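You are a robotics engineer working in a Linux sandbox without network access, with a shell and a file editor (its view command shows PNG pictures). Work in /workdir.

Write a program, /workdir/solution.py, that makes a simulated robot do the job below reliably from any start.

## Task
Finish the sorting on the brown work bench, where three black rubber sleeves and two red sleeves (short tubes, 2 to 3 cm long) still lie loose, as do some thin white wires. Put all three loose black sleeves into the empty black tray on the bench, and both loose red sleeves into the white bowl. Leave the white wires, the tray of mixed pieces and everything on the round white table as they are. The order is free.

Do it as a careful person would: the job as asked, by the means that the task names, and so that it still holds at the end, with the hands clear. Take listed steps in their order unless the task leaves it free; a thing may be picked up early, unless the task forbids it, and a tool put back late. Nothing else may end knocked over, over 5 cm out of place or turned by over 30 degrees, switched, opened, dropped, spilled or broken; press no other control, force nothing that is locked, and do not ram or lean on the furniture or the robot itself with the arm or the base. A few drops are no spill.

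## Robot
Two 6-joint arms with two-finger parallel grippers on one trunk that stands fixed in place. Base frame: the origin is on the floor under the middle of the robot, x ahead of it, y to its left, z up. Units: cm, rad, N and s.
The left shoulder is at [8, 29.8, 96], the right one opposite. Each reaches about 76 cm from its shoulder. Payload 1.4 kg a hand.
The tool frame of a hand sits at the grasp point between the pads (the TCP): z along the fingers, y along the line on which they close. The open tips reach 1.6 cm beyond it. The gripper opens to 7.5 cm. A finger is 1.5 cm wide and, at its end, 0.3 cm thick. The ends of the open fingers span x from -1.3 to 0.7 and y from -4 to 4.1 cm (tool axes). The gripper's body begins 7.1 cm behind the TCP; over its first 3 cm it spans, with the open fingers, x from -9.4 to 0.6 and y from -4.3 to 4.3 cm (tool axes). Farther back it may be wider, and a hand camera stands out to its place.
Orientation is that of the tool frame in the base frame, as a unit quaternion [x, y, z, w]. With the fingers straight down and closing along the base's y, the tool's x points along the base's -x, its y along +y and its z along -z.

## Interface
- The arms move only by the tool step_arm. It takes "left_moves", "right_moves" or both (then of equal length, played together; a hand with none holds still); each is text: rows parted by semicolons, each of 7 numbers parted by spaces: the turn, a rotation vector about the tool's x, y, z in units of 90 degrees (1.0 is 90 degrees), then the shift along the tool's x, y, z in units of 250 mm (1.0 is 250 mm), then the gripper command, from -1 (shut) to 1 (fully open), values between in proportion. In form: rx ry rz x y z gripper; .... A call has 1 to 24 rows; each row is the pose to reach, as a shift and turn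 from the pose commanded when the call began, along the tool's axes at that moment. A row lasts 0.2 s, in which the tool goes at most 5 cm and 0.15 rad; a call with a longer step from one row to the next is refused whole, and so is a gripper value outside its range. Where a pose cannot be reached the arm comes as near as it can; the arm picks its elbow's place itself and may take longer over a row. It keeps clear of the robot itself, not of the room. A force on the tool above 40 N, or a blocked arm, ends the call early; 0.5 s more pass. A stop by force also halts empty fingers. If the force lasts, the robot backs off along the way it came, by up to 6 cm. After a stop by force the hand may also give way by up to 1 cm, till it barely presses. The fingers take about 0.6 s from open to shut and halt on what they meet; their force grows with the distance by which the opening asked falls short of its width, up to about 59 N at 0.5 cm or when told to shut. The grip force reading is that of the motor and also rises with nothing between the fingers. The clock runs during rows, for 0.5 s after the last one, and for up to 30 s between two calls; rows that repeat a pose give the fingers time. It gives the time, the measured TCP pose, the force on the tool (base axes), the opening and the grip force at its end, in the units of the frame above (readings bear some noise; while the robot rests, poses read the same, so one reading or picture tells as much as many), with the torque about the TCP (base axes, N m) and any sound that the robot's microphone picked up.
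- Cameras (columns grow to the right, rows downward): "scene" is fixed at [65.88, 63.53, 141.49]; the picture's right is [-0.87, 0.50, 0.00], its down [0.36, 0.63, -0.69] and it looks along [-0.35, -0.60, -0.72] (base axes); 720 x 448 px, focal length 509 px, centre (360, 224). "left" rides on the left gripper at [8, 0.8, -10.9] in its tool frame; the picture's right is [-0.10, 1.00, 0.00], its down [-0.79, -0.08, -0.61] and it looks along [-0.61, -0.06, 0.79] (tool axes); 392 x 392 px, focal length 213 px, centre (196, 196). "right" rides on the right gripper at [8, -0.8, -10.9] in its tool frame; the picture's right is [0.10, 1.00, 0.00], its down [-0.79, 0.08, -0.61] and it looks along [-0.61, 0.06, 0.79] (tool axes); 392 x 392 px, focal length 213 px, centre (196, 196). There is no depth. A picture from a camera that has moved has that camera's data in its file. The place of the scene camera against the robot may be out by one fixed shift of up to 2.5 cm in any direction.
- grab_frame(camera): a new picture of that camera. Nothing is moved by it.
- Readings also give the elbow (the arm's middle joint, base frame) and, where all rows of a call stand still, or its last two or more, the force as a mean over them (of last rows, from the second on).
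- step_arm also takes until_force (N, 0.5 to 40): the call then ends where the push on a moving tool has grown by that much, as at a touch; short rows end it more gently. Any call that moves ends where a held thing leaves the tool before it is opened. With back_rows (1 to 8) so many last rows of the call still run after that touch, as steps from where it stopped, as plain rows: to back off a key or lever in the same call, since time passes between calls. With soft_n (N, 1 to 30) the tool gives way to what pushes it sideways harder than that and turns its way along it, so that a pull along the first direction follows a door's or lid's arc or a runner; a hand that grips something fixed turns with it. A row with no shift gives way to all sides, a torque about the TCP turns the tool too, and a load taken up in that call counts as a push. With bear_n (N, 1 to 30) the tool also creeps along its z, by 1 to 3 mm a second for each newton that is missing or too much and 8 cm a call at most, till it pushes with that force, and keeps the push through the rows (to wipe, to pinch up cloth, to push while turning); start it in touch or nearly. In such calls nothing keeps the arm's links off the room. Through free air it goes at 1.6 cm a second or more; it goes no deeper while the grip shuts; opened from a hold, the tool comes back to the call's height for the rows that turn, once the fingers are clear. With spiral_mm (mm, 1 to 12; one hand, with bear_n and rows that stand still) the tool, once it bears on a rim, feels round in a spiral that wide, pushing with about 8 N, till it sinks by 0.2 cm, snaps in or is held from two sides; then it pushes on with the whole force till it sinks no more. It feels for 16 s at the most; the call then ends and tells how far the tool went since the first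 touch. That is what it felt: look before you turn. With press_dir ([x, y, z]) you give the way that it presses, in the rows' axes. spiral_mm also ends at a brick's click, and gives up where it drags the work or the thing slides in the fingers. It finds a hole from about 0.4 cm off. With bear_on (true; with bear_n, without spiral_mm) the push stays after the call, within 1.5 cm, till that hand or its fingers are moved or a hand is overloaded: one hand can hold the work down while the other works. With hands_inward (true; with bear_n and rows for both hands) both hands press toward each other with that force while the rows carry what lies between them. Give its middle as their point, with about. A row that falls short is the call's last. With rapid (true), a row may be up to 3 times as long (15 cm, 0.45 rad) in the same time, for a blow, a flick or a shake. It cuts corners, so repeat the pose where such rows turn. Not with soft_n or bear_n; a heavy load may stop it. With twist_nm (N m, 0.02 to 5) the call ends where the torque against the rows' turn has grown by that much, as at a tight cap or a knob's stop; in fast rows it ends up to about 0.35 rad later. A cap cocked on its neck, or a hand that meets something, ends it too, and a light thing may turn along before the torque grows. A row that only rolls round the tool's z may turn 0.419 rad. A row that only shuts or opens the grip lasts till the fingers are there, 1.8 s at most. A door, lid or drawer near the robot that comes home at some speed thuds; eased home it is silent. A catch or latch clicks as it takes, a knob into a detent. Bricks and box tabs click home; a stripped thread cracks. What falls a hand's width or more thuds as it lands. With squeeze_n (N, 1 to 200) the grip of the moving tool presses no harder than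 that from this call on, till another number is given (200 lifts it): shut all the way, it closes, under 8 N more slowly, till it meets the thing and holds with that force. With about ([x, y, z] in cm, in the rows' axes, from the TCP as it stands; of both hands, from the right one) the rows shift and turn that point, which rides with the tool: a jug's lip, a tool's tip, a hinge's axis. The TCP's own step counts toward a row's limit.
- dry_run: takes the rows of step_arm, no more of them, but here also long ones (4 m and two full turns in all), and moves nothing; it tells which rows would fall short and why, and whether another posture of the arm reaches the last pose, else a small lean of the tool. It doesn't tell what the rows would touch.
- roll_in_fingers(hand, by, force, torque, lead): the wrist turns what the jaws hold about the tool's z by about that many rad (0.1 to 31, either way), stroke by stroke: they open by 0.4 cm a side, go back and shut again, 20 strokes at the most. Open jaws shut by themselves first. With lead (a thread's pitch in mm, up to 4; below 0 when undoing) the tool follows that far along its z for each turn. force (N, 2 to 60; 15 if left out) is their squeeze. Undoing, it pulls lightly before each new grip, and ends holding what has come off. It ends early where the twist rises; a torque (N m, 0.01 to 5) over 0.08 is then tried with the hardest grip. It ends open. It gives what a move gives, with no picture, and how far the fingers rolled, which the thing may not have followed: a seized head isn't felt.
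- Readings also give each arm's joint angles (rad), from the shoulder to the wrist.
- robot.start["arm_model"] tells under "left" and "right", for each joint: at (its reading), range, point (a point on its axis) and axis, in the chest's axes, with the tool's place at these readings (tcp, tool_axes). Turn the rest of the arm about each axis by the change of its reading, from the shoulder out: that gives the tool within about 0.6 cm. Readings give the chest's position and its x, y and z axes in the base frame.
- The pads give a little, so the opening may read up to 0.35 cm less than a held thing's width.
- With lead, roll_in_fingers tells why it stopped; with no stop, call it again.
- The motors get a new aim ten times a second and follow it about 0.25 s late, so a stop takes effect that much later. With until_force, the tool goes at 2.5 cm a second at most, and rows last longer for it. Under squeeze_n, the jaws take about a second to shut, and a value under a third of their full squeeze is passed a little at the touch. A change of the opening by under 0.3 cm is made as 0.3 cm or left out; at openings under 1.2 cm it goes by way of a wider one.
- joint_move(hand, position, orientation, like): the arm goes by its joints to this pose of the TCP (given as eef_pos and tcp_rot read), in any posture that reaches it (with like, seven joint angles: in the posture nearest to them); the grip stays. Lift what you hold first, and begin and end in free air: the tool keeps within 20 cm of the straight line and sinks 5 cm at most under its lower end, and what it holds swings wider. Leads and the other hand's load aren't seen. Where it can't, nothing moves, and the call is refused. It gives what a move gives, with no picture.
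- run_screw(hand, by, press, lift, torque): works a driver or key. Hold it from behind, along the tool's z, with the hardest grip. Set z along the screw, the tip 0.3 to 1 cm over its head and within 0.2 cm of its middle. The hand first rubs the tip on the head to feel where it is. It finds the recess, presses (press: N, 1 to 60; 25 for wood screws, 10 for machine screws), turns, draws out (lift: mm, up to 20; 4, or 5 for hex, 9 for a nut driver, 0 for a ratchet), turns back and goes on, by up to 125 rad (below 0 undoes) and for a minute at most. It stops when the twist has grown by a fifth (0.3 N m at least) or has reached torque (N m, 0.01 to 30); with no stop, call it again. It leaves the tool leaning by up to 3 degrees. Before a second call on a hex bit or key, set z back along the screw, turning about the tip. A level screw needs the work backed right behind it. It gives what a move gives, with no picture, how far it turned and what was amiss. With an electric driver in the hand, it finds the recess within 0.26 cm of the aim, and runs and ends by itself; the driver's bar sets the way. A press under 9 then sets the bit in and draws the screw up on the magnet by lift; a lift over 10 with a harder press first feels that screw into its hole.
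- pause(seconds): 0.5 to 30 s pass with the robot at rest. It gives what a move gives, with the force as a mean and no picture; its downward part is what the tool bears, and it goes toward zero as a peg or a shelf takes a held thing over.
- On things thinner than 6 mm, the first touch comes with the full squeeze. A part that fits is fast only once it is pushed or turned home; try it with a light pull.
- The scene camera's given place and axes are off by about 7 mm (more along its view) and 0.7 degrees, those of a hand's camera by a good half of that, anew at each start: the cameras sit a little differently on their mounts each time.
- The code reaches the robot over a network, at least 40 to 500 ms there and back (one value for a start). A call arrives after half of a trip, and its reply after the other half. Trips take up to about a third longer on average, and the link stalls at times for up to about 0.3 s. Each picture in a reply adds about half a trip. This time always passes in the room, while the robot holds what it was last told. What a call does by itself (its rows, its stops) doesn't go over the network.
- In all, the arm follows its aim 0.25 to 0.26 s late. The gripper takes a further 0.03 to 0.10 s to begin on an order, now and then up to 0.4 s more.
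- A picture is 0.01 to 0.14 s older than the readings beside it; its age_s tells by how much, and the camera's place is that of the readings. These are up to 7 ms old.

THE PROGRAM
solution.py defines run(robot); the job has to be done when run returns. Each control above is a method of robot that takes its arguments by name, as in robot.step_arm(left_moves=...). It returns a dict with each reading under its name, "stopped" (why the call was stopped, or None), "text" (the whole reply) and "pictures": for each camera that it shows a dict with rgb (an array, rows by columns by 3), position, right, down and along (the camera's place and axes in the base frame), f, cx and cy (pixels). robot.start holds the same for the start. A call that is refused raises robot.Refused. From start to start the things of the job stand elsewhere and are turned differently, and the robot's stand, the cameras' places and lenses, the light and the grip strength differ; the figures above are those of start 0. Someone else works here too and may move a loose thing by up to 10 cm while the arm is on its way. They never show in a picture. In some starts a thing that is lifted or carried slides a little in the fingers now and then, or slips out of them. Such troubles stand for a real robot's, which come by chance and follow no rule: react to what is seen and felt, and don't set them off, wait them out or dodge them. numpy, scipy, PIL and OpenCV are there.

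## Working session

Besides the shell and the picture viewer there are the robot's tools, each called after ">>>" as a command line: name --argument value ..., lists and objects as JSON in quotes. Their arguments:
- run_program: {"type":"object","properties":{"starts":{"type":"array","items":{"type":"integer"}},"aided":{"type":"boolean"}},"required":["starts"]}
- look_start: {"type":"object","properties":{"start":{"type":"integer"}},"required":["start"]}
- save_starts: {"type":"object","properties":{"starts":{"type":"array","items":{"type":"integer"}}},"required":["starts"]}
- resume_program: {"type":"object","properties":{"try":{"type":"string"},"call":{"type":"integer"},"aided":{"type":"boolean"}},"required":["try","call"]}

Start 0 reads:
clock: 0.0
left_eef_pos: [32.17, 27.43, 103.12]
left_tcp_rot: [-0.001, 1.0, -0.002, 0.002]
left_contact_force: [0.8, -0.5, 0.4]
left_moment: [-0.03, 0.03, 0.0]
left_opening: 7.51
left_finger_force: 0.1
left_joint angles: [0.08, 0.147, 0.0, 1.463, 1.527, 1.567, 0.082]
left_elbow: [11.8, 29.5, 122.1]
right_eef_pos: [27.24, -0.63, 97.98]
right_tcp_rot: [-0.002, 1.0, 0.003, -0.001]
right_contact_force: [0.5, 0.0, 0.1]
right_moment: [-0.02, 0.0, 0.0]
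right_opening: 7.51
right_finger_force: 0.1
right_joint angles: [0.852, 0.464, 0.0, 1.253, 1.422, 1.566, 0.848]
right_elbow: [15.12, -19.59, 119.6]
chest position: [-0.02, -0.01, 96.02]
chest axes: [[1.0, -0.0002, 0.0], [0.0002, 1.0, 0.0], [0.0, 0.0, 1.0]]
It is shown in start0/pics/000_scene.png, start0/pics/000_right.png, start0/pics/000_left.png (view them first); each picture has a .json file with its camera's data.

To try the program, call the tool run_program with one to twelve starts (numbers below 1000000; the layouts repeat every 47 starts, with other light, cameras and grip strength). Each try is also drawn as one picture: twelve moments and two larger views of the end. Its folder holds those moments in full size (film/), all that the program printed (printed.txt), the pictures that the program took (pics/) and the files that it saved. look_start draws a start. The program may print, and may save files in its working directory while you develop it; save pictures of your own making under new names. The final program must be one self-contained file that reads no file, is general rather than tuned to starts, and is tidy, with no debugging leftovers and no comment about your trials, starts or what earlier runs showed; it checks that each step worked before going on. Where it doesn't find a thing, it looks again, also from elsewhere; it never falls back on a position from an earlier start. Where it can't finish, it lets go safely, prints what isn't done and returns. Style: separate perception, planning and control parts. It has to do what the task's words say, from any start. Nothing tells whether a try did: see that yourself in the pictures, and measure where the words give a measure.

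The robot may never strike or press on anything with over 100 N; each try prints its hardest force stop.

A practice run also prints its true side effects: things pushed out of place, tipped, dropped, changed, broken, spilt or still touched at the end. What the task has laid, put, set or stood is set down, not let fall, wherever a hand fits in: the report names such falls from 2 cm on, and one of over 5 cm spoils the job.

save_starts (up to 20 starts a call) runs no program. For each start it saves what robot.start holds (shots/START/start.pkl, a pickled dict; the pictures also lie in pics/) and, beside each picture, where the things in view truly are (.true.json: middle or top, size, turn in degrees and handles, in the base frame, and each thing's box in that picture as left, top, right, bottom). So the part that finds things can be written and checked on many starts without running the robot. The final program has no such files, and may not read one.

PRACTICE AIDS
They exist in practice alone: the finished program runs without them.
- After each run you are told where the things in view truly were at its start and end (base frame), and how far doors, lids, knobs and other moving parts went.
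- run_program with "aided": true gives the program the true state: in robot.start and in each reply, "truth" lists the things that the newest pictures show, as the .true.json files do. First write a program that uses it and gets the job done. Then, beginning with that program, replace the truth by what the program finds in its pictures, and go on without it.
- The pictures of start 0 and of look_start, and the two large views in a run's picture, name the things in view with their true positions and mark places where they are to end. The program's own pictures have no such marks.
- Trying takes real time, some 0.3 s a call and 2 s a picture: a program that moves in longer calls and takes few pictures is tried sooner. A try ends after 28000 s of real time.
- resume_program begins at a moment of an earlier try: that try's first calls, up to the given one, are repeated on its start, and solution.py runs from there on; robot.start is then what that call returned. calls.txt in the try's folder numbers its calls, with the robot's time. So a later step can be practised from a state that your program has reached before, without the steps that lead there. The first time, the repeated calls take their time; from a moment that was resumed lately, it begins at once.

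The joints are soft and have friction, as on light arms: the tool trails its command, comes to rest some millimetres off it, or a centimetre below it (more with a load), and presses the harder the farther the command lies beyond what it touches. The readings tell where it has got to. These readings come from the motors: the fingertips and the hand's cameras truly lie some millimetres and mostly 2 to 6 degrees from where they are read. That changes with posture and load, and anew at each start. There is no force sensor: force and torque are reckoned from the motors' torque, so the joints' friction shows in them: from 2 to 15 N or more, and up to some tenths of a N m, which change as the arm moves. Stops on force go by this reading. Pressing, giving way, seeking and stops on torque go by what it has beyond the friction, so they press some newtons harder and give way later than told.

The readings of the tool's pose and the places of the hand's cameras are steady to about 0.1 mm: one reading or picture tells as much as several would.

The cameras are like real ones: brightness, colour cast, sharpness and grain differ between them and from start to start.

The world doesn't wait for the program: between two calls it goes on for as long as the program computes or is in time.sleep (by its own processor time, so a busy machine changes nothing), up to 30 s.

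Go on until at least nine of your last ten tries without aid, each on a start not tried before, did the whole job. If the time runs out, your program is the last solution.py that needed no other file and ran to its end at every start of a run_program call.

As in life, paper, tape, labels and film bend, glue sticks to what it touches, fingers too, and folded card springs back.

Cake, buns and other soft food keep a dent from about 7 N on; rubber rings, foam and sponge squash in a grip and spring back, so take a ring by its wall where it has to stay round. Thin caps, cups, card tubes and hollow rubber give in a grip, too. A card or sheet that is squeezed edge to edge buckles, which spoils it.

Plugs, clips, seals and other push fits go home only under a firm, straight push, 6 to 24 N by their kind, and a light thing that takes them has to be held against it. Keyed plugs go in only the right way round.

```bash
cd /workdir && ls -laR . | head -50 && for f in start0/pics/*.json; do echo $f; cat $f; echo; done; nproc; free -g; python3 -c "import cv2, scipy, numpy; print(cv2.__version__, scipy.__version__, numpy.__version__)"; pip list 2>/dev/null | head -80
```

```text
.:
total 16
drwxr-xr-x  4 agent agent 4096 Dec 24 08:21 .
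drwxr-xr-x 22 root  root  4096 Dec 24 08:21 ..
drwxr-xr-x  2 agent agent 4096 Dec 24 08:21 pics
drwxr-xr-x  3 agent agent 4096 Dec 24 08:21 start0

./pics:
total 8
drwxr-xr-x 2 agent agent 4096 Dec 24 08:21 .
drwxr-xr-x 4 agent agent 4096 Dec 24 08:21 ..

./start0:
total 12
drwxr-xr-x 3 agent agent 4096 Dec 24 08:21 .
drwxr-xr-x 4 agent agent 4096 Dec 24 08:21 ..
drwxr-xr-x 2 agent agent 4096 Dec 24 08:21 pics

./start0/pics:
total 848
drwxr-xr-x 2 agent agent   4096 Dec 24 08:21 .
drwxr-xr-x 3 agent agent   4096 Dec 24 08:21 ..
-rw-r--r-- 1 agent agent    196 Jan  1  1970 000_left.json
-rw-r--r-- 1 agent agent 194218 Jan  1  1970 000_left.png
-rw-r--r-- 1 agent agent    196 Jan  1  1970 000_right.json
-rw-r--r-- 1 agent agent 204359 Jan  1  1970 000_right.png
-rw-r--r-- 1 agent agent    192 Jan  1  1970 000_scene.json
-rw-r--r-- 1 agent agent 445581 Jan  1  1970 000_scene.png
start0/pics/000_left.json
{"position": [24.08, 28.27, 114.03], "right": [0.0954, 0.9954, -0.0039], "down": [0.7856, -0.0729, 0.6145], "along": [0.6113, -0.0616, -0.789], "f": 212.9, "cx": 196.0, "cy": 196.0, "age_s": 0.03}
start0/pics/000_right.json
{"position": [19.26, -1.48, 108.86], "right": [-0.1015, 0.9948, 0.0057], "down": [0.7876, 0.0768, 0.6113], "along": [0.6077, 0.0665, -0.7914], "f": 212.9, "cx": 196.0, "cy": 196.0, "age_s": 0.025}
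start0/pics/000_scene.json
{"position": [65.88, 63.53, 141.49], "right": [-0.866, 0.5, 0.0], "down": [0.3618, 0.6267, -0.6902], "along": [-0.3451, -0.5977, -0.7236], "f": 508.6, "cx": 360.0, "cy": 224.0, "age_s": 0.078}
2
               total        used        free      shared  buff/cache   available
Mem:               3           0           3           0           0           3
Swap:              0           0           0
4.12.0 1.16.1 2.3.5
```

View /workdir/start0/pics/000_scene.png

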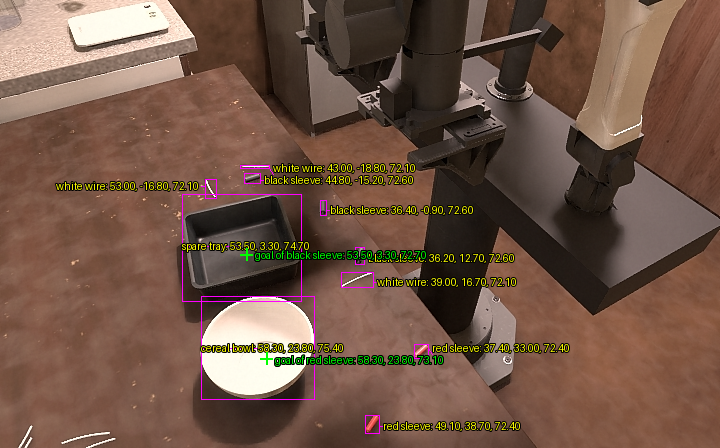

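View /workdir/start0/pics/000_right.png

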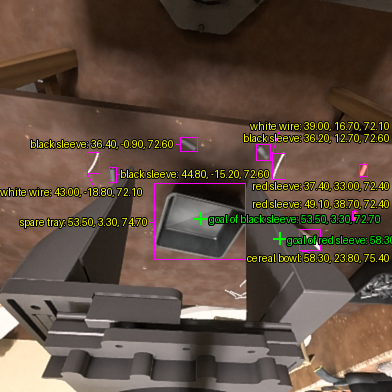

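View /workdir/start0/pics/000_left.png

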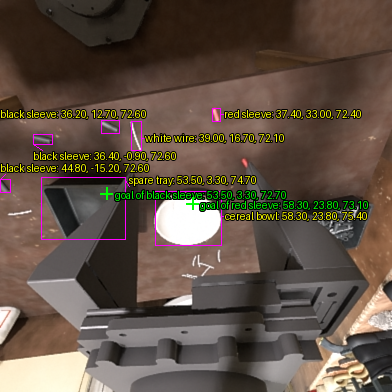

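>>> save_starts --starts '[0,1,2,3,4,5,6,7,8,9,10,11,12,13,14,15,16,17,18,19]'

```text
shots/0: start.pkl, pics/000_scene.true.json, pics/000_right.true.json, pics/000_left.true.json
shots/1: start.pkl, pics/000_scene.true.json, pics/000_right.true.json, pics/000_left.true.json
shots/2: start.pkl, pics/000_scene.true.json, pics/000_right.true.json, pics/000_left.true.json
shots/3: start.pkl, pics/000_scene.true.json, pics/000_right.true.json, pics/000_left.true.json
shots/4: start.pkl, pics/000_scene.true.json, pics/000_right.true.json, pics/000_left.true.json
shots/5: start.pkl, pics/000_scene.true.json, pics/000_right.true.json, pics/000_left.true.json
shots/6: start.pkl, pics/000_scene.true.json, pics/000_right.true.json, pics/000_left.true.json
shots/7: start.pkl, pics/000_scene.true.json, pics/000_right.true.json, pics/000_left.true.json
shots/8: start.pkl, pics/000_scene.true.json, pics/000_right.true.json, pics/000_left.true.json
shots/9: start.pkl, pics/000_scene.true.json, pics/000_right.true.json, pics/000_left.true.json
shots/10: start.pkl, pics/000_scene.true.json, pics/000_right.true.json, pics/000_left.true.json
shots/11: start.pkl, pics/000_scene.true.json, pics/000_right.true.json, pics/000_left.true.json
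shots/12: start.pkl, pics/000_scene.true.json, pics/000_right.true.json, pics/000_left.true.json
shots/13: start.pkl, pics/000_scene.true.json, pics/000_right.true.json, pics/000_left.true.json
shots/14: start.pkl, pics/000_scene.true.json, pics/000_right.true.json, pics/000_left.true.json
shots/15: start.pkl, pics/000_scene.true.json, pics/000_right.true.json, pics/000_left.true.json
shots/16: start.pkl, pics/000_scene.true.json, pics/000_right.true.json, pics/000_left.true.json
shots/17: start.pkl, pics/000_scene.true.json, pics/000_right.true.json, pics/000_left.true.json
shots/18: start.pkl, pics/000_scene.true.json, pics/000_right.true.json, pics/000_left.true.json
shots/19: start.pkl, pics/000_scene.true.json, pics/000_right.true.json, pics/000_left.true.json
```

```bash
cd /workdir && ls shots/0 shots/0/pics; for f in shots/0/pics/*.true.json; do echo $f; cat $f; echo; done; python3 -c "
import pickle
d=pickle.load(open('shots/0/start.pkl','rb'))
for k,v in d.items():
    if k=='pictures':
        for c,p in v.items(): print(c,{a:(b if a!='rgb' else (b.shape,b.dtype)) for a,b in p.items()})
    else: print(k,repr(v))
"; python3 --version; python3 -c "import torch" ; python3 -c "import sklearn"; python3 -c "import matplotlib"; which gcc g++ cc clang
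```

```text
shots/0:
pics
start.pkl

shots/0/pics:
000_left.json
000_left.png
000_left.true.json
000_right.json
000_right.png
000_right.true.json
000_scene.json
000_scene.png
000_scene.true.json
shots/0/pics/000_left.true.json
{"time_s": 0.0, "things": [{"name": "black sleeve", "centre": [36.2, 12.7, 72.6], "size": [2.9, 1.2, 1.1], "yaw": 50.0, "tilt": 0, "foot_top_z": [72.0, 73.1], "box": [101, 120, 119, 133]}, {"name": "spare tray", "centre": [53.5, 3.3, 74.7], "size": [16.2, 16.2, 5.5], "yaw": -10.0, "tilt": 0, "foot_top_z": [72.0, 77.5], "box": [41, 177, 125, 239]}, {"name": "black sleeve", "centre": [36.4, -0.9, 72.6], "size": [2.9, 1.2, 1.1], "yaw": -117.0, "tilt": 0, "foot_top_z": [72.0, 73.1], "box": [33, 134, 52, 144]}, {"name": "black sleeve", "centre": [44.8, -15.2, 72.6], "size": [2.9, 1.2, 1.1], "yaw": 177.0, "tilt": 0, "foot_top_z": [72.0, 73.1], "box": [0, 179, 10, 192]}, {"name": "red sleeve", "centre": [37.4, 33.0, 72.4], "size": [2.3, 0.8, 0.7], "yaw": 14.0, "tilt": 0, "foot_top_z": [72.0, 72.7], "box": [212, 108, 220, 121]}, {"name": "cereal bowl", "centre": [58.3, 23.8, 75.4], "size": [15.0, 14.8, 6.8], "yaw": 177.0, "tilt": 0, "foot_top_z": [72.0, 78.8], "box": [155, 191, 221, 245]}, {"name": "red sleeve", "centre": [49.1, 38.7, 72.4], "size": [2.3, 0.8, 0.7], "yaw": -154.0, "tilt": 0, "foot_top_z": [72.0, 72.7]}, {"name": "white wire", "centre": [39.0, 16.7, 72.1], "size": [5.8, 0.4, 0.3], "yaw": 0.0, "tilt": 0, "foot_top_z": [72.0, 72.3], "box": [131, 121, 141, 150]}, {"name": "white wire", "centre": [43.0, -18.8, 72.1], "size": [5.8, 0.5, 0.3], "yaw": -30.0, "tilt": 0, "foot_top_z": [72.0, 72.3]}, {"name": "white wire", "centre": [53.0, -16.8, 72.1], "size": [5.8, 0.5, 0.3], "yaw": -90.0, "tilt": 0, "foot_top_z": [72.0, 72.3]}]}
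shots/0/pics/000_right.true.json
{"time_s": 0.0, "things": [{"name": "black sleeve", "centre": [36.2, 12.7, 72.6], "size": [2.9, 1.2, 1.1], "yaw": 50.0, "tilt": 0, "foot_top_z": [72.0, 73.1], "box": [256, 144, 270, 160]}, {"name": "spare tray", "centre": [53.5, 3.3, 74.7], "size": [16.2, 16.2, 5.5], "yaw": -10.0, "tilt": 0, "foot_top_z": [72.0, 77.5], "box": [154, 183, 245, 259]}, {"name": "black sleeve", "centre": [36.4, -0.9, 72.6], "size": [2.9, 1.2, 1.1], "yaw": -117.0, "tilt": 0, "foot_top_z": [72.0, 73.1], "box": [180, 137, 197, 151]}, {"name": "black sleeve", "centre": [44.8, -15.2, 72.6], "size": [2.9, 1.2, 1.1], "yaw": 177.0, "tilt": 0, "foot_top_z": [72.0, 73.1], "box": [109, 167, 116, 182]}, {"name": "red sleeve", "centre": [37.4, 33.0, 72.4], "size": [2.3, 0.8, 0.7], "yaw": 14.0, "tilt": 0, "foot_top_z": [72.0, 72.7], "box": [359, 164, 367, 176]}, {"name": "cereal bowl", "centre": [58.3, 23.8, 75.4], "size": [15.0, 14.8, 6.8], "yaw": 177.0, "tilt": 0, "foot_top_z": [72.0, 78.8], "box": [299, 229, 320, 250]}, {"name": "red sleeve", "centre": [49.1, 38.7, 72.4], "size": [2.3, 0.8, 0.7], "yaw": -154.0, "tilt": 0, "foot_top_z": [72.0, 72.7], "box": [352, 211, 357, 220]}, {"name": "white wire", "centre": [39.0, 16.7, 72.1], "size": [5.8, 0.4, 0.3], "yaw": 0.0, "tilt": 0, "foot_top_z": [72.0, 72.3], "box": [272, 153, 285, 179]}, {"name": "white wire", "centre": [43.0, -18.8, 72.1], "size": [5.8, 0.5, 0.3], "yaw": -30.0, "tilt": 0, "foot_top_z": [72.0, 72.3], "box": [87, 152, 99, 173]}, {"name": "white wire", "centre": [53.0, -16.8, 72.1], "size": [5.8, 0.5, 0.3], "yaw": -90.0, "tilt": 0, "foot_top_z": [72.0, 72.3]}]}
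shots/0/pics/000_scene.true.json
{"time_s": 0.0, "things": [{"name": "black sleeve", "centre": [36.2, 12.7, 72.6], "size": [2.9, 1.2, 1.1], "yaw": 50.0, "tilt": 0, "foot_top_z": [72.0, 73.1], "box": [355, 247, 364, 264]}, {"name": "spare tray", "centre": [53.5, 3.3, 74.7], "size": [16.2, 16.2, 5.5], "yaw": -10.0, "tilt": 0, "foot_top_z": [72.0, 77.5], "box": [182, 194, 301, 301]}, {"name": "black sleeve", "centre": [36.4, -0.9, 72.6], "size": [2.9, 1.2, 1.1], "yaw": -117.0, "tilt": 0, "foot_top_z": [72.0, 73.1], "box": [320, 200, 326, 215]}, {"name": "black sleeve", "centre": [44.8, -15.2, 72.6], "size": [2.9, 1.2, 1.1], "yaw": 177.0, "tilt": 0, "foot_top_z": [72.0, 73.1], "box": [244, 173, 260, 183]}, {"name": "red sleeve", "centre": [37.4, 33.0, 72.4], "size": [2.3, 0.8, 0.7], "yaw": 14.0, "tilt": 0, "foot_top_z": [72.0, 72.7], "box": [414, 344, 428, 358]}, {"name": "cereal bowl", "centre": [58.3, 23.8, 75.4], "size": [15.0, 14.8, 6.8], "yaw": 177.0, "tilt": 0, "foot_top_z": [72.0, 78.8], "box": [201, 296, 314, 399]}, {"name": "red sleeve", "centre": [49.1, 38.7, 72.4], "size": [2.3, 0.8, 0.7], "yaw": -154.0, "tilt": 0, "foot_top_z": [72.0, 72.7], "box": [365, 415, 379, 433]}, {"name": "white wire", "centre": [39.0, 16.7, 72.1], "size": [5.8, 0.4, 0.3], "yaw": 0.0, "tilt": 0, "foot_top_z": [72.0, 72.3], "box": [341, 272, 373, 287]}, {"name": "white wire", "centre": [43.0, -18.8, 72.1], "size": [5.8, 0.5, 0.3], "yaw": -30.0, "tilt": 0, "foot_top_z": [72.0, 72.3], "box": [240, 165, 269, 168]}, {"name": "white wire", "centre": [53.0, -16.8, 72.1], "size": [5.8, 0.5, 0.3], "yaw": -90.0, "tilt": 0, "foot_top_z": [72.0, 72.3], "box": [205, 179, 216, 198]}]}
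stopped None
text 'clock: 0.0\nleft_eef_pos: [32.17, 27.43, 103.12]\nleft_tcp_rot: [-0.001, 1.0, -0.002, 0.002]\nleft_contact_force: [0.8, -0.5, 0.4]\nleft_moment: [-0.03, 0.03, 0.0]\nleft_opening: 7.51\nleft_finger_force: 0.1\nleft_joint angles: [0.08, 0.147, 0.0, 1.463, 1.527, 1.567, 0.082]\nleft_elbow: [11.8, 29.5, 122.1]\nright_eef_pos: [27.24, -0.63, 97.98]\nright_tcp_rot: [-0.002, 1.0, 0.003, -0.001]\nright_contact_force: [0.5, 0.0, 0.1]\nright_moment: [-0.02, 0.0, 0.0]\nright_opening: 7.51\nright_finger_force: 0.1\nright_joint angles: [0.852, 0.464, 0.0, 1.253, 1.422, 1.566, 0.848]\nright_elbow: [15.12, -19.59, 119.6]\nchest position: [-0.02, -0.01, 96.02]\nchest axes: [[1.0, -0.0002, 0.0], [0.0002, 1.0, 0.0], [0.0, 0.0, 1.0]]'
clock 0.0
left_eef_pos [32.17, 27.43, 103.12]
left_tcp_rot [-0.001, 1.0, -0.002, 0.002]
left_contact_force [0.8, -0.5, 0.4]
left_moment [-0.03, 0.03, 0.0]
left_opening 7.51
left_finger_force 0.1
left_joint angles [0.08, 0.147, 0.0, 1.463, 1.527, 1.567, 0.082]
left_elbow [11.8, 29.5, 122.1]
right_eef_pos [27.24, -0.63, 97.98]
right_tcp_rot [-0.002, 1.0, 0.003, -0.001]
right_contact_force [0.5, 0.0, 0.1]
right_moment [-0.02, 0.0, 0.0]
right_opening 7.51
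right_finger_force 0.1
right_joint angles [0.852, 0.464, 0.0, 1.253, 1.422, 1.566, 0.848]
right_elbow [15.12, -19.59, 119.6]
chest position [-0.02, -0.01, 96.02]
chest axes [[1.0, -0.0002, 0.0], [0.0002, 1.0, 0.0], [0.0, 0.0, 1.0]]
scene {'position': array([ 65.88,  63.53, 141.49]), 'right': array([-0.866,  0.5  ,  0.   ]), 'down': array([ 0.3618,  0.6267, -0.6902]), 'along': array([-0.3451, -0.5977, -0.7236]), 'f': 508.6, 'cx': 360.0, 'cy': 224.0, 'age_s': 0.078, 'rgb': ((448, 720, 3), dtype('uint8'))}
right {'position': array([ 19.26,  -1.48, 108.86]), 'right': array([-0.1015,  0.9948,  0.0057]), 'down': array([0.7876, 0.0768, 0.6113]), 'along': array([ 0.6077,  0.0665, -0.7914]), 'f': 212.9, 'cx': 196.0, 'cy': 196.0, 'age_s': 0.025, 'rgb': ((392, 392, 3), dtype('uint8'))}
left {'position': array([ 24.08,  28.27, 114.03]), 'right': array([ 0.0954,  0.9954, -0.0039]), 'down': array([ 0.7856, -0.0729,  0.6145]), 'along': array([ 0.6113, -0.0616, -0.789 ]), 'f': 212.9, 'cx': 196.0, 'cy': 196.0, 'age_s': 0.03, 'rgb': ((392, 392, 3), dtype('uint8'))}
arm_model {'left': {'at': [0.08116, 0.14661, 0.0, 1.46346, 1.52786, 1.56713, 0.08255], 'range': [[-2.58309, 3.01942], [-1.53589, 2.05949], [0.0, 0.0], [0.03491, 3.05433], [-1.53589, 1.53589], [0.03491, 3.10669], [-2.05949, 2.05949]], 'point': [[6.0, 30.0, -4.09], [7.99, 29.84, 0.0], [7.99, 29.84, 0.0], [11.84, 29.52, 26.12], [36.47, 27.52, 31.15], [40.44, 27.2, 23.77], [36.51, 27.51, 20.22]], 'axis': [[0.0, 0.0, -1.0], [0.0811, 0.9967, 0.0], [0.0, 0.0, 0.0], [0.0811, 0.9967, 0.0], [0.0811, 0.9967, 0.0], [0.9967, -0.0811, 0.0037], [-0.0034, 0.004, 1.0]], 'slides': [False, False, False, False, False, False, False], 'tcp': [32.16, 27.45, 7.11], 'tool_axes': [[-1.0, -0.0014, -0.0034], [-0.0014, 1.0, -0.004], [0.0034, -0.004, -1.0]]},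 'right': {'at': [0.85155, 0.46391, 0.0, 1.25227, 1.42175, 1.56626, 0.84806], 'range': [[-2.58309, 3.01942], [-1.53589, 2.05949], [0.0, 0.0], [0.03491, 3.05433], [-1.53589, 1.53589], [0.03491, 3.10669], [-2.05949, 2.05949]], 'point': [[6.0, -30.0, -4.09], [7.32, -28.49, 0.0], [7.32, -28.49, 0.0], [15.1, -19.61, 23.61], [31.64, -0.72, 26.0], [34.26, 2.27, 18.61], [31.66, -0.68, 15.07]], 'axis': [[0.0, 0.0, 1.0], [-0.7523, 0.6588, 0.0], [0.0, 0.0, 0.0], [-0.7523, 0.6588, 0.0], [-0.7523, 0.6588, 0.0], [-0.6588, -0.7523, -0.0037], [-0.001, 0.0057, -1.0]], 'slides': [False, False, False, False, False, False, False], 'tcp': [27.25, -0.62, 1.97], 'tool_axes': [[-1.0, -0.0034, 0.0009], [-0.0034, 1.0, 0.0057], [-0.001, 0.0057, -1.0]]}}
Python 3.13.15Traceback (most recent call last):
  File "<string>", line 1, in <module>
    import torch
ModuleNotFoundError: No module named 'torch'
Traceback (most recent call last):
  File "<string>", line 1, in <module>
    import sklearn
ModuleNotFoundError: No module named 'sklearn'
Traceback (most recent call last):
  File "<string>", line 1, in <module>
    import matplotlib
ModuleNotFoundError: No module named 'matplotlib'
which: no gcc in (/usr/local/sbin:/usr/local/bin:/usr/sbin:/usr/bin:/sbin:/bin)
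which: no g++ in (/usr/local/sbin:/usr/local/bin:/usr/sbin:/usr/bin:/sbin:/bin)
which: no cc in (/usr/local/sbin:/usr/local/bin:/usr/sbin:/usr/bin:/sbin:/bin)
which: no clang in (/usr/local/sbin:/usr/local/bin:/usr/sbin:/usr/bin:/sbin:/bin)
```

```bash
cd /workdir && mkdir -p dev && cat > dev/mont.py <<'E'
import pickle,cv2,numpy as np,sys
def load(s): return pickle.load(open(f'/workdir/shots/{s}/start.pkl','rb'))
if __name__=='__main__':
    cam=sys.argv[1]; ss=[int(a) for a in sys.argv[3:]]; n=int(sys.argv[2])
    ims=[]
    for s in ss:
        im=np.array(load(s)['pictures'][cam]['rgb'])[...,::-1].copy()
        cv2.putText(im,str(s),(5,20),0,0.7,(0,255,255),2); ims.append(im)
    while len(ims)%n: ims.append(ims[0]*0)
    cv2.imwrite('/workdir/dev/m.png',np.vstack([np.hstack(ims[i:i+n]) for i in range(0,len(ims),n)]))
E
python3 dev/mont.py scene 2 0 1 2 3 4 5
```

```text
(no output)
```

View /workdir/dev/m.png

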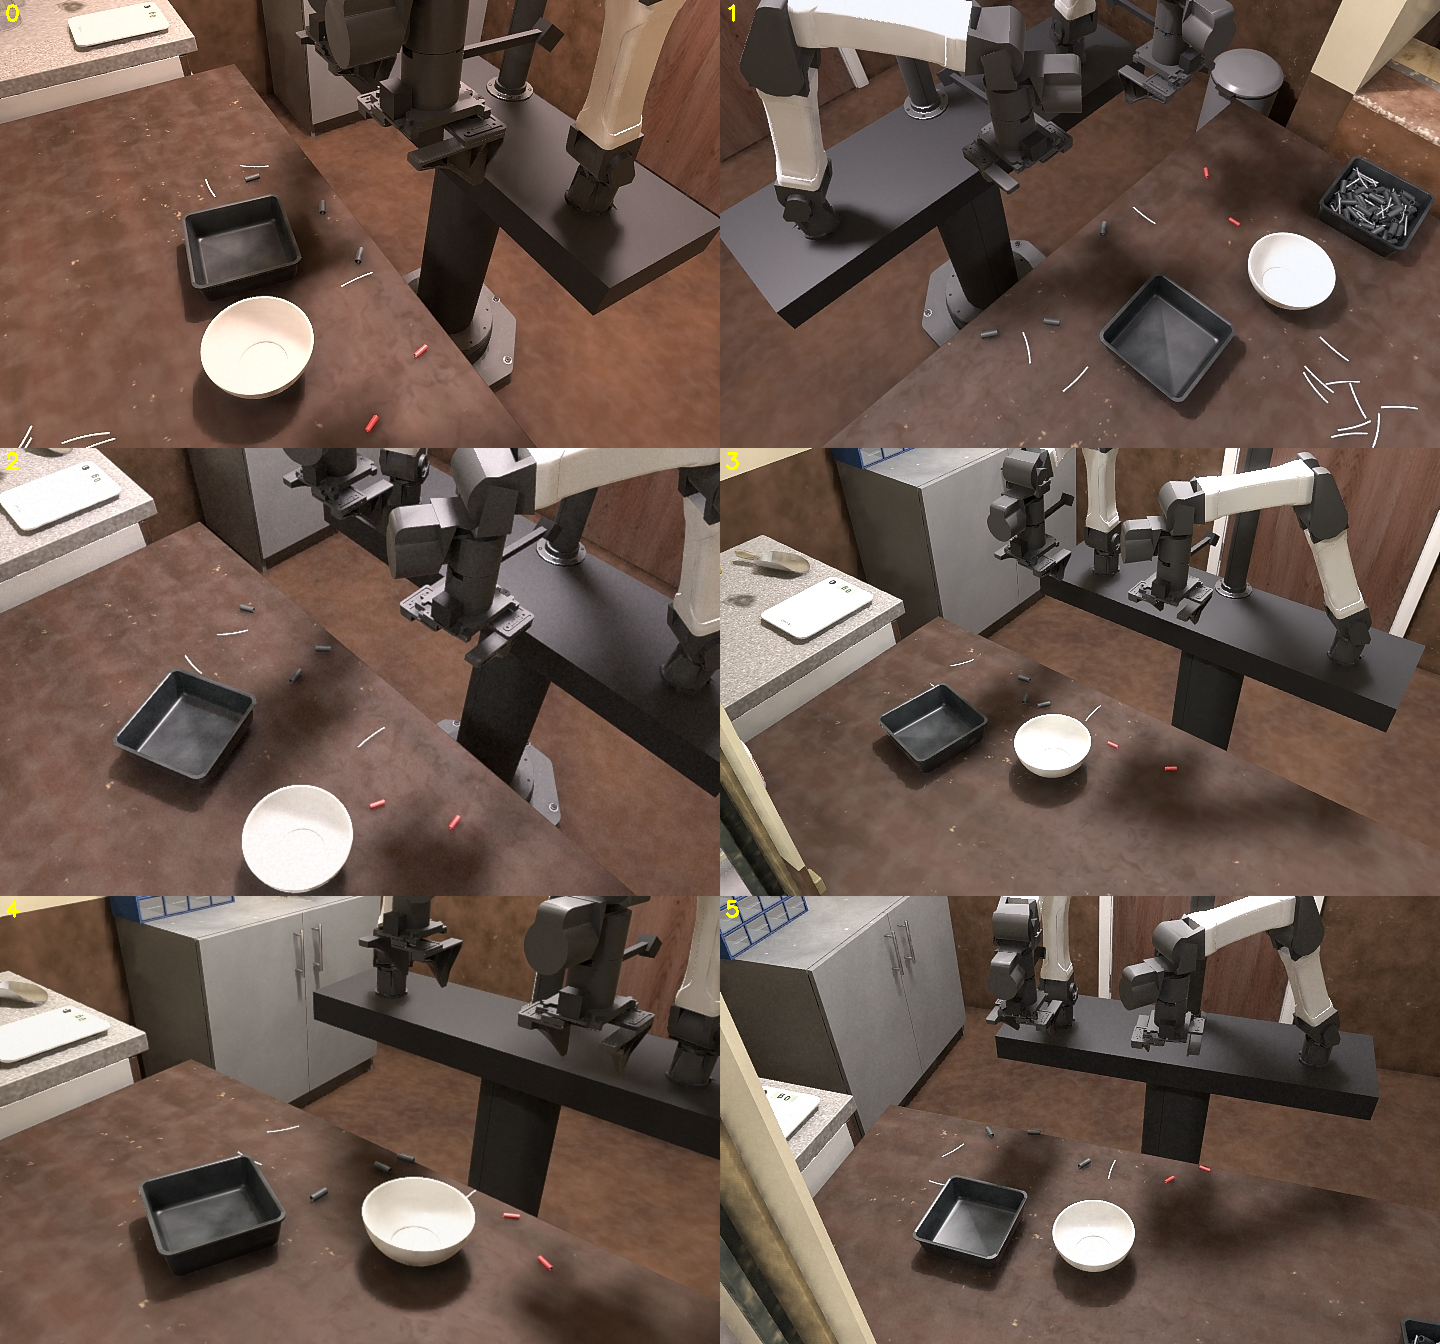

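```bash
cd /workdir && python3 dev/mont.py scene 2 6 7 8 9 10 11 && cp dev/m.png dev/m1.png && python3 dev/mont.py left 4 0 1 2 3 4 5 6 7 8 9 10 11 && cp dev/m.png dev/m2.png && cat > dev/stat.py <<'E'
import json,pickle,numpy as np,glob,sys
def truth(s):
    T={}
    for c in ('scene','left','right'):
        for t in json.load(open(f'/workdir/shots/{s}/pics/000_{c}.true.json'))['things']:
            T[(t['name'],tuple(t['centre']))]=t
    return sorted(T.values(),key=lambda t:(t['name'],t['centre'][1]))
if __name__=='__main__':
  for s in range(20):
    d=pickle.load(open(f'shots/{s}/start.pkl','rb'))
    print(s,d['left_eef_pos'],d['right_eef_pos'],d['pictures']['scene']['position'],d['pictures']['scene']['f'],d['pictures']['left']['f'],d['chest position'])
    print('   ',' '.join(f"{t['name'].split()[0][:3]}({t['centre'][0]:.0f},{t['centre'][1]:.0f},{t['yaw']:.0f})" for t in truth(s)), set((t['foot_top_z'][0]) for t in truth(s)))
E
mv dev/stat.py dev/tru.py; python3 dev/tru.py; python3 -c "
import sys; sys.path.insert(0,'dev')
from tru import *
print(set((t['name'],tuple(t['size'])) for s in range(20) for t in truth(s)))"
```

```text
0 [32.17, 27.43, 103.12] [27.24, -0.63, 97.98] [ 65.88  63.53 141.49] 508.6 212.9 [-0.02, -0.01, 96.02]
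    bla(45,-15,177) bla(36,-1,-117) bla(36,13,50) cer(58,24,177) red(37,33,14) red(49,39,-154) spa(54,3,-10) whi(43,-19,-30) whi(53,-17,-90) whi(39,17,0) {72.0}
1 [30.98, 23.94, 97.86] [26.8, -4.6, 97.99] [ 73.28 -35.74 161.88] 533.0 212.9 [-0.0, 0.01, 96.01]
    bla(37,-20,-123) bla(43,-11,37) bla(36,10,-55) cer(68,24,-22) red(53,30,-176) red(41,36,-45) spa(60,-0,3) whi(43,-17,-30) whi(53,-15,-90) whi(39,18,0) {72.0}
2 [31.69, 10.19, 98.04] [28.36, -17.51, 101.37] [ 77.6   38.5  153.78] 576.4 212.9 [-0.01, -0.01, 96.01]
    bla(40,-38,-62) bla(36,-20,135) bla(44,-18,23) cer(63,9,129) red(50,10,159) red(43,20,10) spa(64,-19,115) whi(46,-35,-30) whi(56,-33,-90) whi(42,0,0) {72.0}
3 [27.26, 0.4, 98.11] [29.75, -29.94, 97.93] [121.22  41.56 168.92] 615.4 212.9 [0.0, -0.02, 96.01]
    bla(39,-30,-80) bla(44,-26,-156) bla(44,-21,-36) cer(56,-10,171) red(45,-2,93) red(43,11,128) spa(64,-34,-11) whi(43,-47,-30) whi(39,-11,0) {72.0}
4 [33.11, 21.79, 97.95] [25.91, -8.83, 100.09] [109.03  42.41 134.36] 615.4 212.9 [-0.0, -0.01, 96.0]
    bla(54,-7,-6) bla(42,-4,-88) bla(38,-3,102) cer(54,11,-1) red(40,18,120) red(46,26,66) spa(69,-14,66) whi(44,-25,-30) whi(40,10,0) {72.0}
5 [27.15, -0.4, 98.13] [27.21, -28.54, 97.89] [129.83  13.79 168.19] 615.4 212.9 [-0.01, -0.01, 96.0]
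    bla(35,-38,-135) bla(33,-28,102) bla(39,-14,-33) cer(61,-6,-115) red(39,4,143) red(34,11,76) spa(63,-30,89) whi(43,-44,-30) whi(39,-8,0) {72.0}
6 [34.61, 27.72, 98.18] [32.03, -9.72, 97.99] [114.78  10.88 131.08] 604.1 212.9 [-0.01, -0.01, 96.01]
    bla(37,-13,177) bla(35,-4,-1) bla(42,2,143) cer(60,22,-154) red(40,20,-76) red(40,39,-16) spa(63,-0,103) whi(43,-19,-30) whi(53,-17,-90) whi(39,17,0) {72.0}
7 [31.41, 23.76, 97.88] [26.29, -7.5, 97.93] [105.14   9.23 158.2 ] 511.9 212.9 [0.02, -0.02, 96.0]
    bla(50,-18,-88) bla(49,-5,-118) bla(43,18,124) cer(60,20,126) red(46,29,-89) red(60,38,-100) spa(71,-8,-35) whi(48,-22,-30) whi(58,-20,-90) whi(44,13,0) {72.0}
8 [30.18, 14.02, 97.99] [25.95, -8.26, 100.71] [ 89.82  49.26 143.06] 571.7 212.9 [0.01, 0.01, 96.0]
    bla(35,-22,-102) bla(50,-2,164) bla(33,5,-173) cer(65,12,-109) red(51,22,-38) red(54,28,-20) spa(66,-10,-109) whi(43,-20,-30) whi(39,16,0) {72.0}
9 [26.89, 5.27, 97.91] [27.41, -18.93, 102.84] [ 99.11 -15.51 159.14] 527.5 212.9 [0.0, 0.01, 96.01]
    bla(41,-29,-141) bla(49,-19,-9) bla(46,-8,1) cer(62,2,-87) red(50,5,130) red(51,12,116) spa(67,-27,-144) whi(43,-43,-30) whi(39,-8,0) {72.0}
10 [34.3, 19.57, 97.99] [31.13, -11.74, 97.98] [ 72.99 -52.94 149.19] 548.5 212.9 [-0.01, -0.0, 96.0]
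    bla(41,-8,139) bla(54,-4,-70) bla(45,-3,21) cer(73,14,86) red(45,6,121) spa(72,-7,119) whi(52,-25,-30) whi(62,-23,-90) whi(48,10,0) {72.0}
11 [28.95, 16.61, 97.93] [30.67, -12.7, 97.91] [127.19  36.24 172.68] 615.4 212.9 [0.01, 0.01, 95.99]
    bla(56,-21,167) bla(55,-7,-160) bla(44,-1,-13) cer(62,26,-74) red(60,8,94) red(45,26,-84) spa(68,-7,-166) whi(53,-25,-30) whi(63,-23,-90) whi(49,10,0) {72.0}
12 [31.63, 23.57, 97.95] [27.06, -4.1, 98.01] [ 95.34  28.52 153.93] 545.4 212.9 [0.02, 0.0, 96.0]
    bla(43,-18,-69) bla(46,-2,73) bla(39,14,-165) cer(62,19,-7) red(50,29,140) red(58,29,-174) spa(71,-2,70) whi(48,-18,-30) whi(58,-16,-90) whi(44,17,0) {72.0}
13 [31.27, 11.61, 98.0] [29.6, -15.45, 97.97] [118.73  -1.68 149.56] 529.0 212.9 [0.01, -0.0, 95.99]
    bla(59,-23,34) bla(42,-20,-156) bla(50,-2,-148) cer(71,5,-61) red(48,18,-51) red(50,24,-178) spa(80,-16,173) whi(58,-30,-30) whi(54,6,0) {72.0}
14 [28.01, 18.02, 101.64] [26.94, -3.43, 97.97] [144.18  37.69 162.68] 615.4 212.9 [-0.0, -0.01, 95.99]
    bla(48,-10,66) bla(47,0,173) bla(40,8,177) cer(72,17,-62) red(60,31,-118) red(50,37,-42) spa(69,-13,-27) {72.0}
15 [31.44, 10.35, 97.99] [30.12, -13.64, 98.03] [ 91.93  33.38 160.77] 615.4 212.9 [-0.0, 0.02, 96.01]
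    bla(34,-19,29) bla(35,-12,16) bla(49,-11,164) cer(61,4,-136) red(46,-1,-155) red(45,31,-140) spa(66,-20,129) whi(43,-34,-30) whi(53,-32,-90) whi(39,2,0) {72.0}
16 [25.6, 9.13, 101.58] [30.26, -14.01, 97.97] [ 46.18  66.13 149.03] 532.7 212.9 [-0.0, -0.0, 96.0]
    bla(59,-21,-169) bla(46,-8,-47) bla(45,0,69) cer(62,8,10) red(38,14,159) red(59,27,28) spa(72,-17,-1) whi(44,6,0) {72.0}
17 [29.17, 16.14, 101.93] [31.5, -11.02, 98.01] [ 10.48  63.52 133.82] 539.4 212.9 [-0.01, 0.02, 96.0]
    bla(37,-28,49) bla(43,-9,163) bla(31,2,-180) cer(50,13,-83) red(40,26,-174) red(50,27,-34) spa(69,-7,2) whi(42,-25,-30) whi(38,10,0) whi(62,22,-17) whi(62,24,-6) {72.0}
18 [32.31, 22.48, 97.9] [26.23, -7.58, 100.44] [122.75  -3.74 184.  ] 615.4 212.9 [-0.01, -0.0, 96.03]
    bla(53,-17,-20) bla(39,-12,83) bla(55,17,13) cer(69,18,57) red(56,22,68) red(48,40,-13) spa(74,-4,4) whi(48,-21,-30) whi(58,-19,-90) whi(44,14,0) {72.0}
19 [26.55, 6.72, 97.97] [27.97, -18.16, 101.32] [ 83.38  28.91 156.67] 615.4 212.9 [-0.0, 0.03, 96.01]
    bla(46,-25,-108) bla(50,-17,139) bla(56,-6,-74) cer(71,3,138) red(42,-2,-37) red(43,9,7) spa(72,-21,-178) whi(54,-35,-30) whi(50,0,0) {72.0}
{('red sleeve', (2.3, 0.8, 0.7)), ('spare tray', (16.2, 16.2, 5.5)), ('white wire', (5.8, 0.4, 0.3)), ('cereal bowl', (15.0, 14.8, 6.8)), ('white wire', (5.8, 0.5, 0.3)), ('black sleeve', (2.9, 1.2, 1.1))}
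```

View /workdir/dev/m1.png

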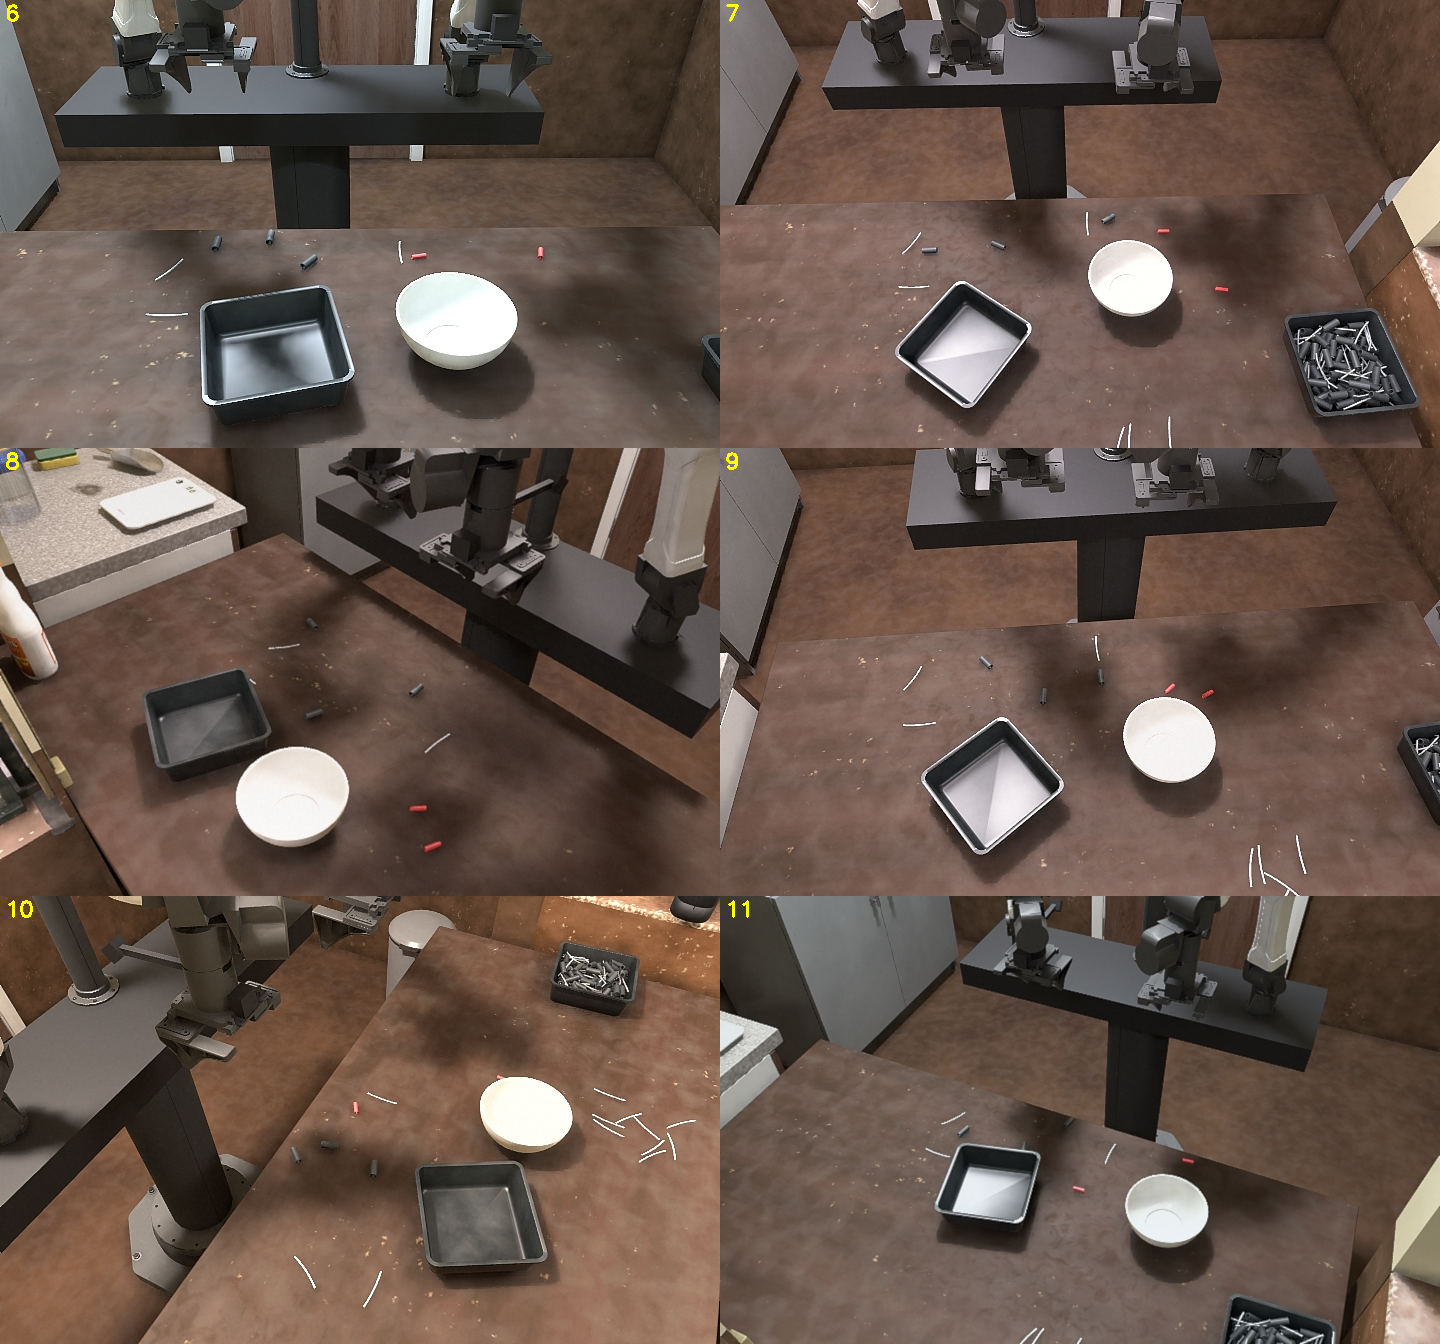

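View /workdir/dev/m2.png

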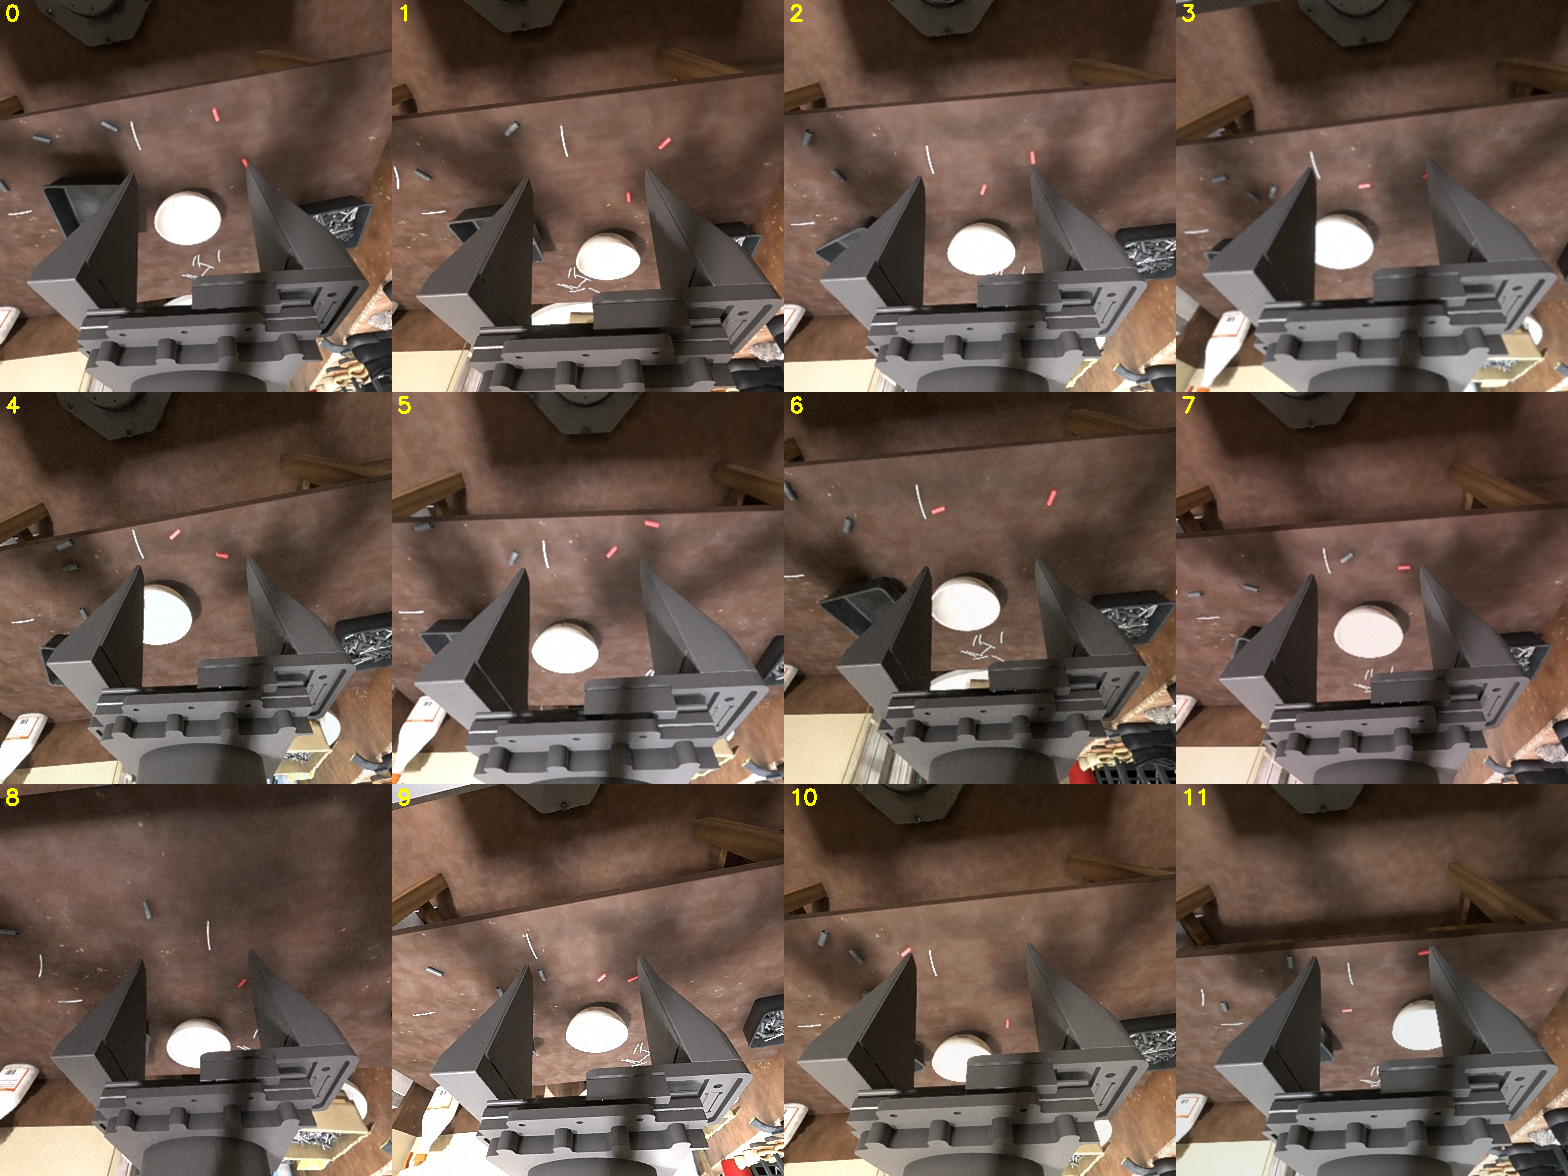

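```bash
cd /workdir && cat > solution.py <<'E'
import numpy as np, pickle, time
from scipy.spatial.transform import Rotation as Rot
LOG=[]
def run(robot):
    s=robot.start
    print([a for a in dir(robot) if not a.startswith('_')])
    cmd={h:[np.array(s[h+'_eef_pos']),Rot.from_quat(s[h+'_tcp_rot']).as_matrix()] for h in ('left','right')}
    def move(h,p,R,g=1,step=3.,hold=0,**kw):
        p0,R0=cmd[h]; d=R0.T@(np.array(p)-p0); w=Rot.from_matrix(R0.T@R).as_rotvec()
        n=int(max(1,np.ceil(np.linalg.norm(d)/step),np.ceil(np.linalg.norm(w)/.12)))
        rows=[' '.join('%.5f'%v for v in [*(w*min(k,n)/n/(np.pi/2)),*(d*min(k,n)/n/25),g]) for k in range(1,n+1+hold)]
        t=time.time()
        r=robot.step_arm(**{h+'_moves':';'.join(rows)},**kw)
        cmd[h]=[np.array(p,float),R]
        e=Rot.from_matrix(Rot.from_quat(r[h+'_tcp_rot']).as_matrix()@R.T).as_rotvec()
        print(h,np.round(p,2),'err',np.round(np.array(r[h+'_eef_pos'])-p,2),np.round(np.degrees(e),1),'F',r[h+'_contact_force'],r[h+'_opening'],r['stopped'],list(r['pictures']),r['clock'],round(time.time()-t,1))
        return r
    def pic(c):
        r=robot.grab_frame(camera=c); LOG.append(r); return r
    D=np.diag([-1.,1,-1])
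    Z=lambda a:Rot.from_euler('z',a,degrees=True).as_matrix()
    Y=lambda a:Rot.from_euler('y',-a,degrees=True).as_matrix()
    r=move('right',[32,-10,95],D); print(r['text']); print(r.keys())
    r=pic('right'); print(r['text']); print(r.keys()); print(r.get('truth'))
    for p,R in [([40,-5,92],D),([40,-5,85],D),([37,-1,80],D),([37,-1,80],Z(60)),([36.4,-.9,76],Z(63)),([40,-10,85],Z(-40)),([44.8,-15.2,78],D),([45,-5,90],Z(30)@Y(20)),([53,3,90],Z(30)@Y(30)),([53,3,90],Z(30)@Y(30)@Z(90)),([53,3,90],Z(30)@Y(30)),([53,3,90],Z(30)@Y(30)@Z(-90))]:
        if R is not D: R=R@D
        move('right',p,R,hold=1); pic('right'); pic('scene')
    pickle.dump(LOG,open('log.pkl','wb'))
E
```

```text
(no output)
```

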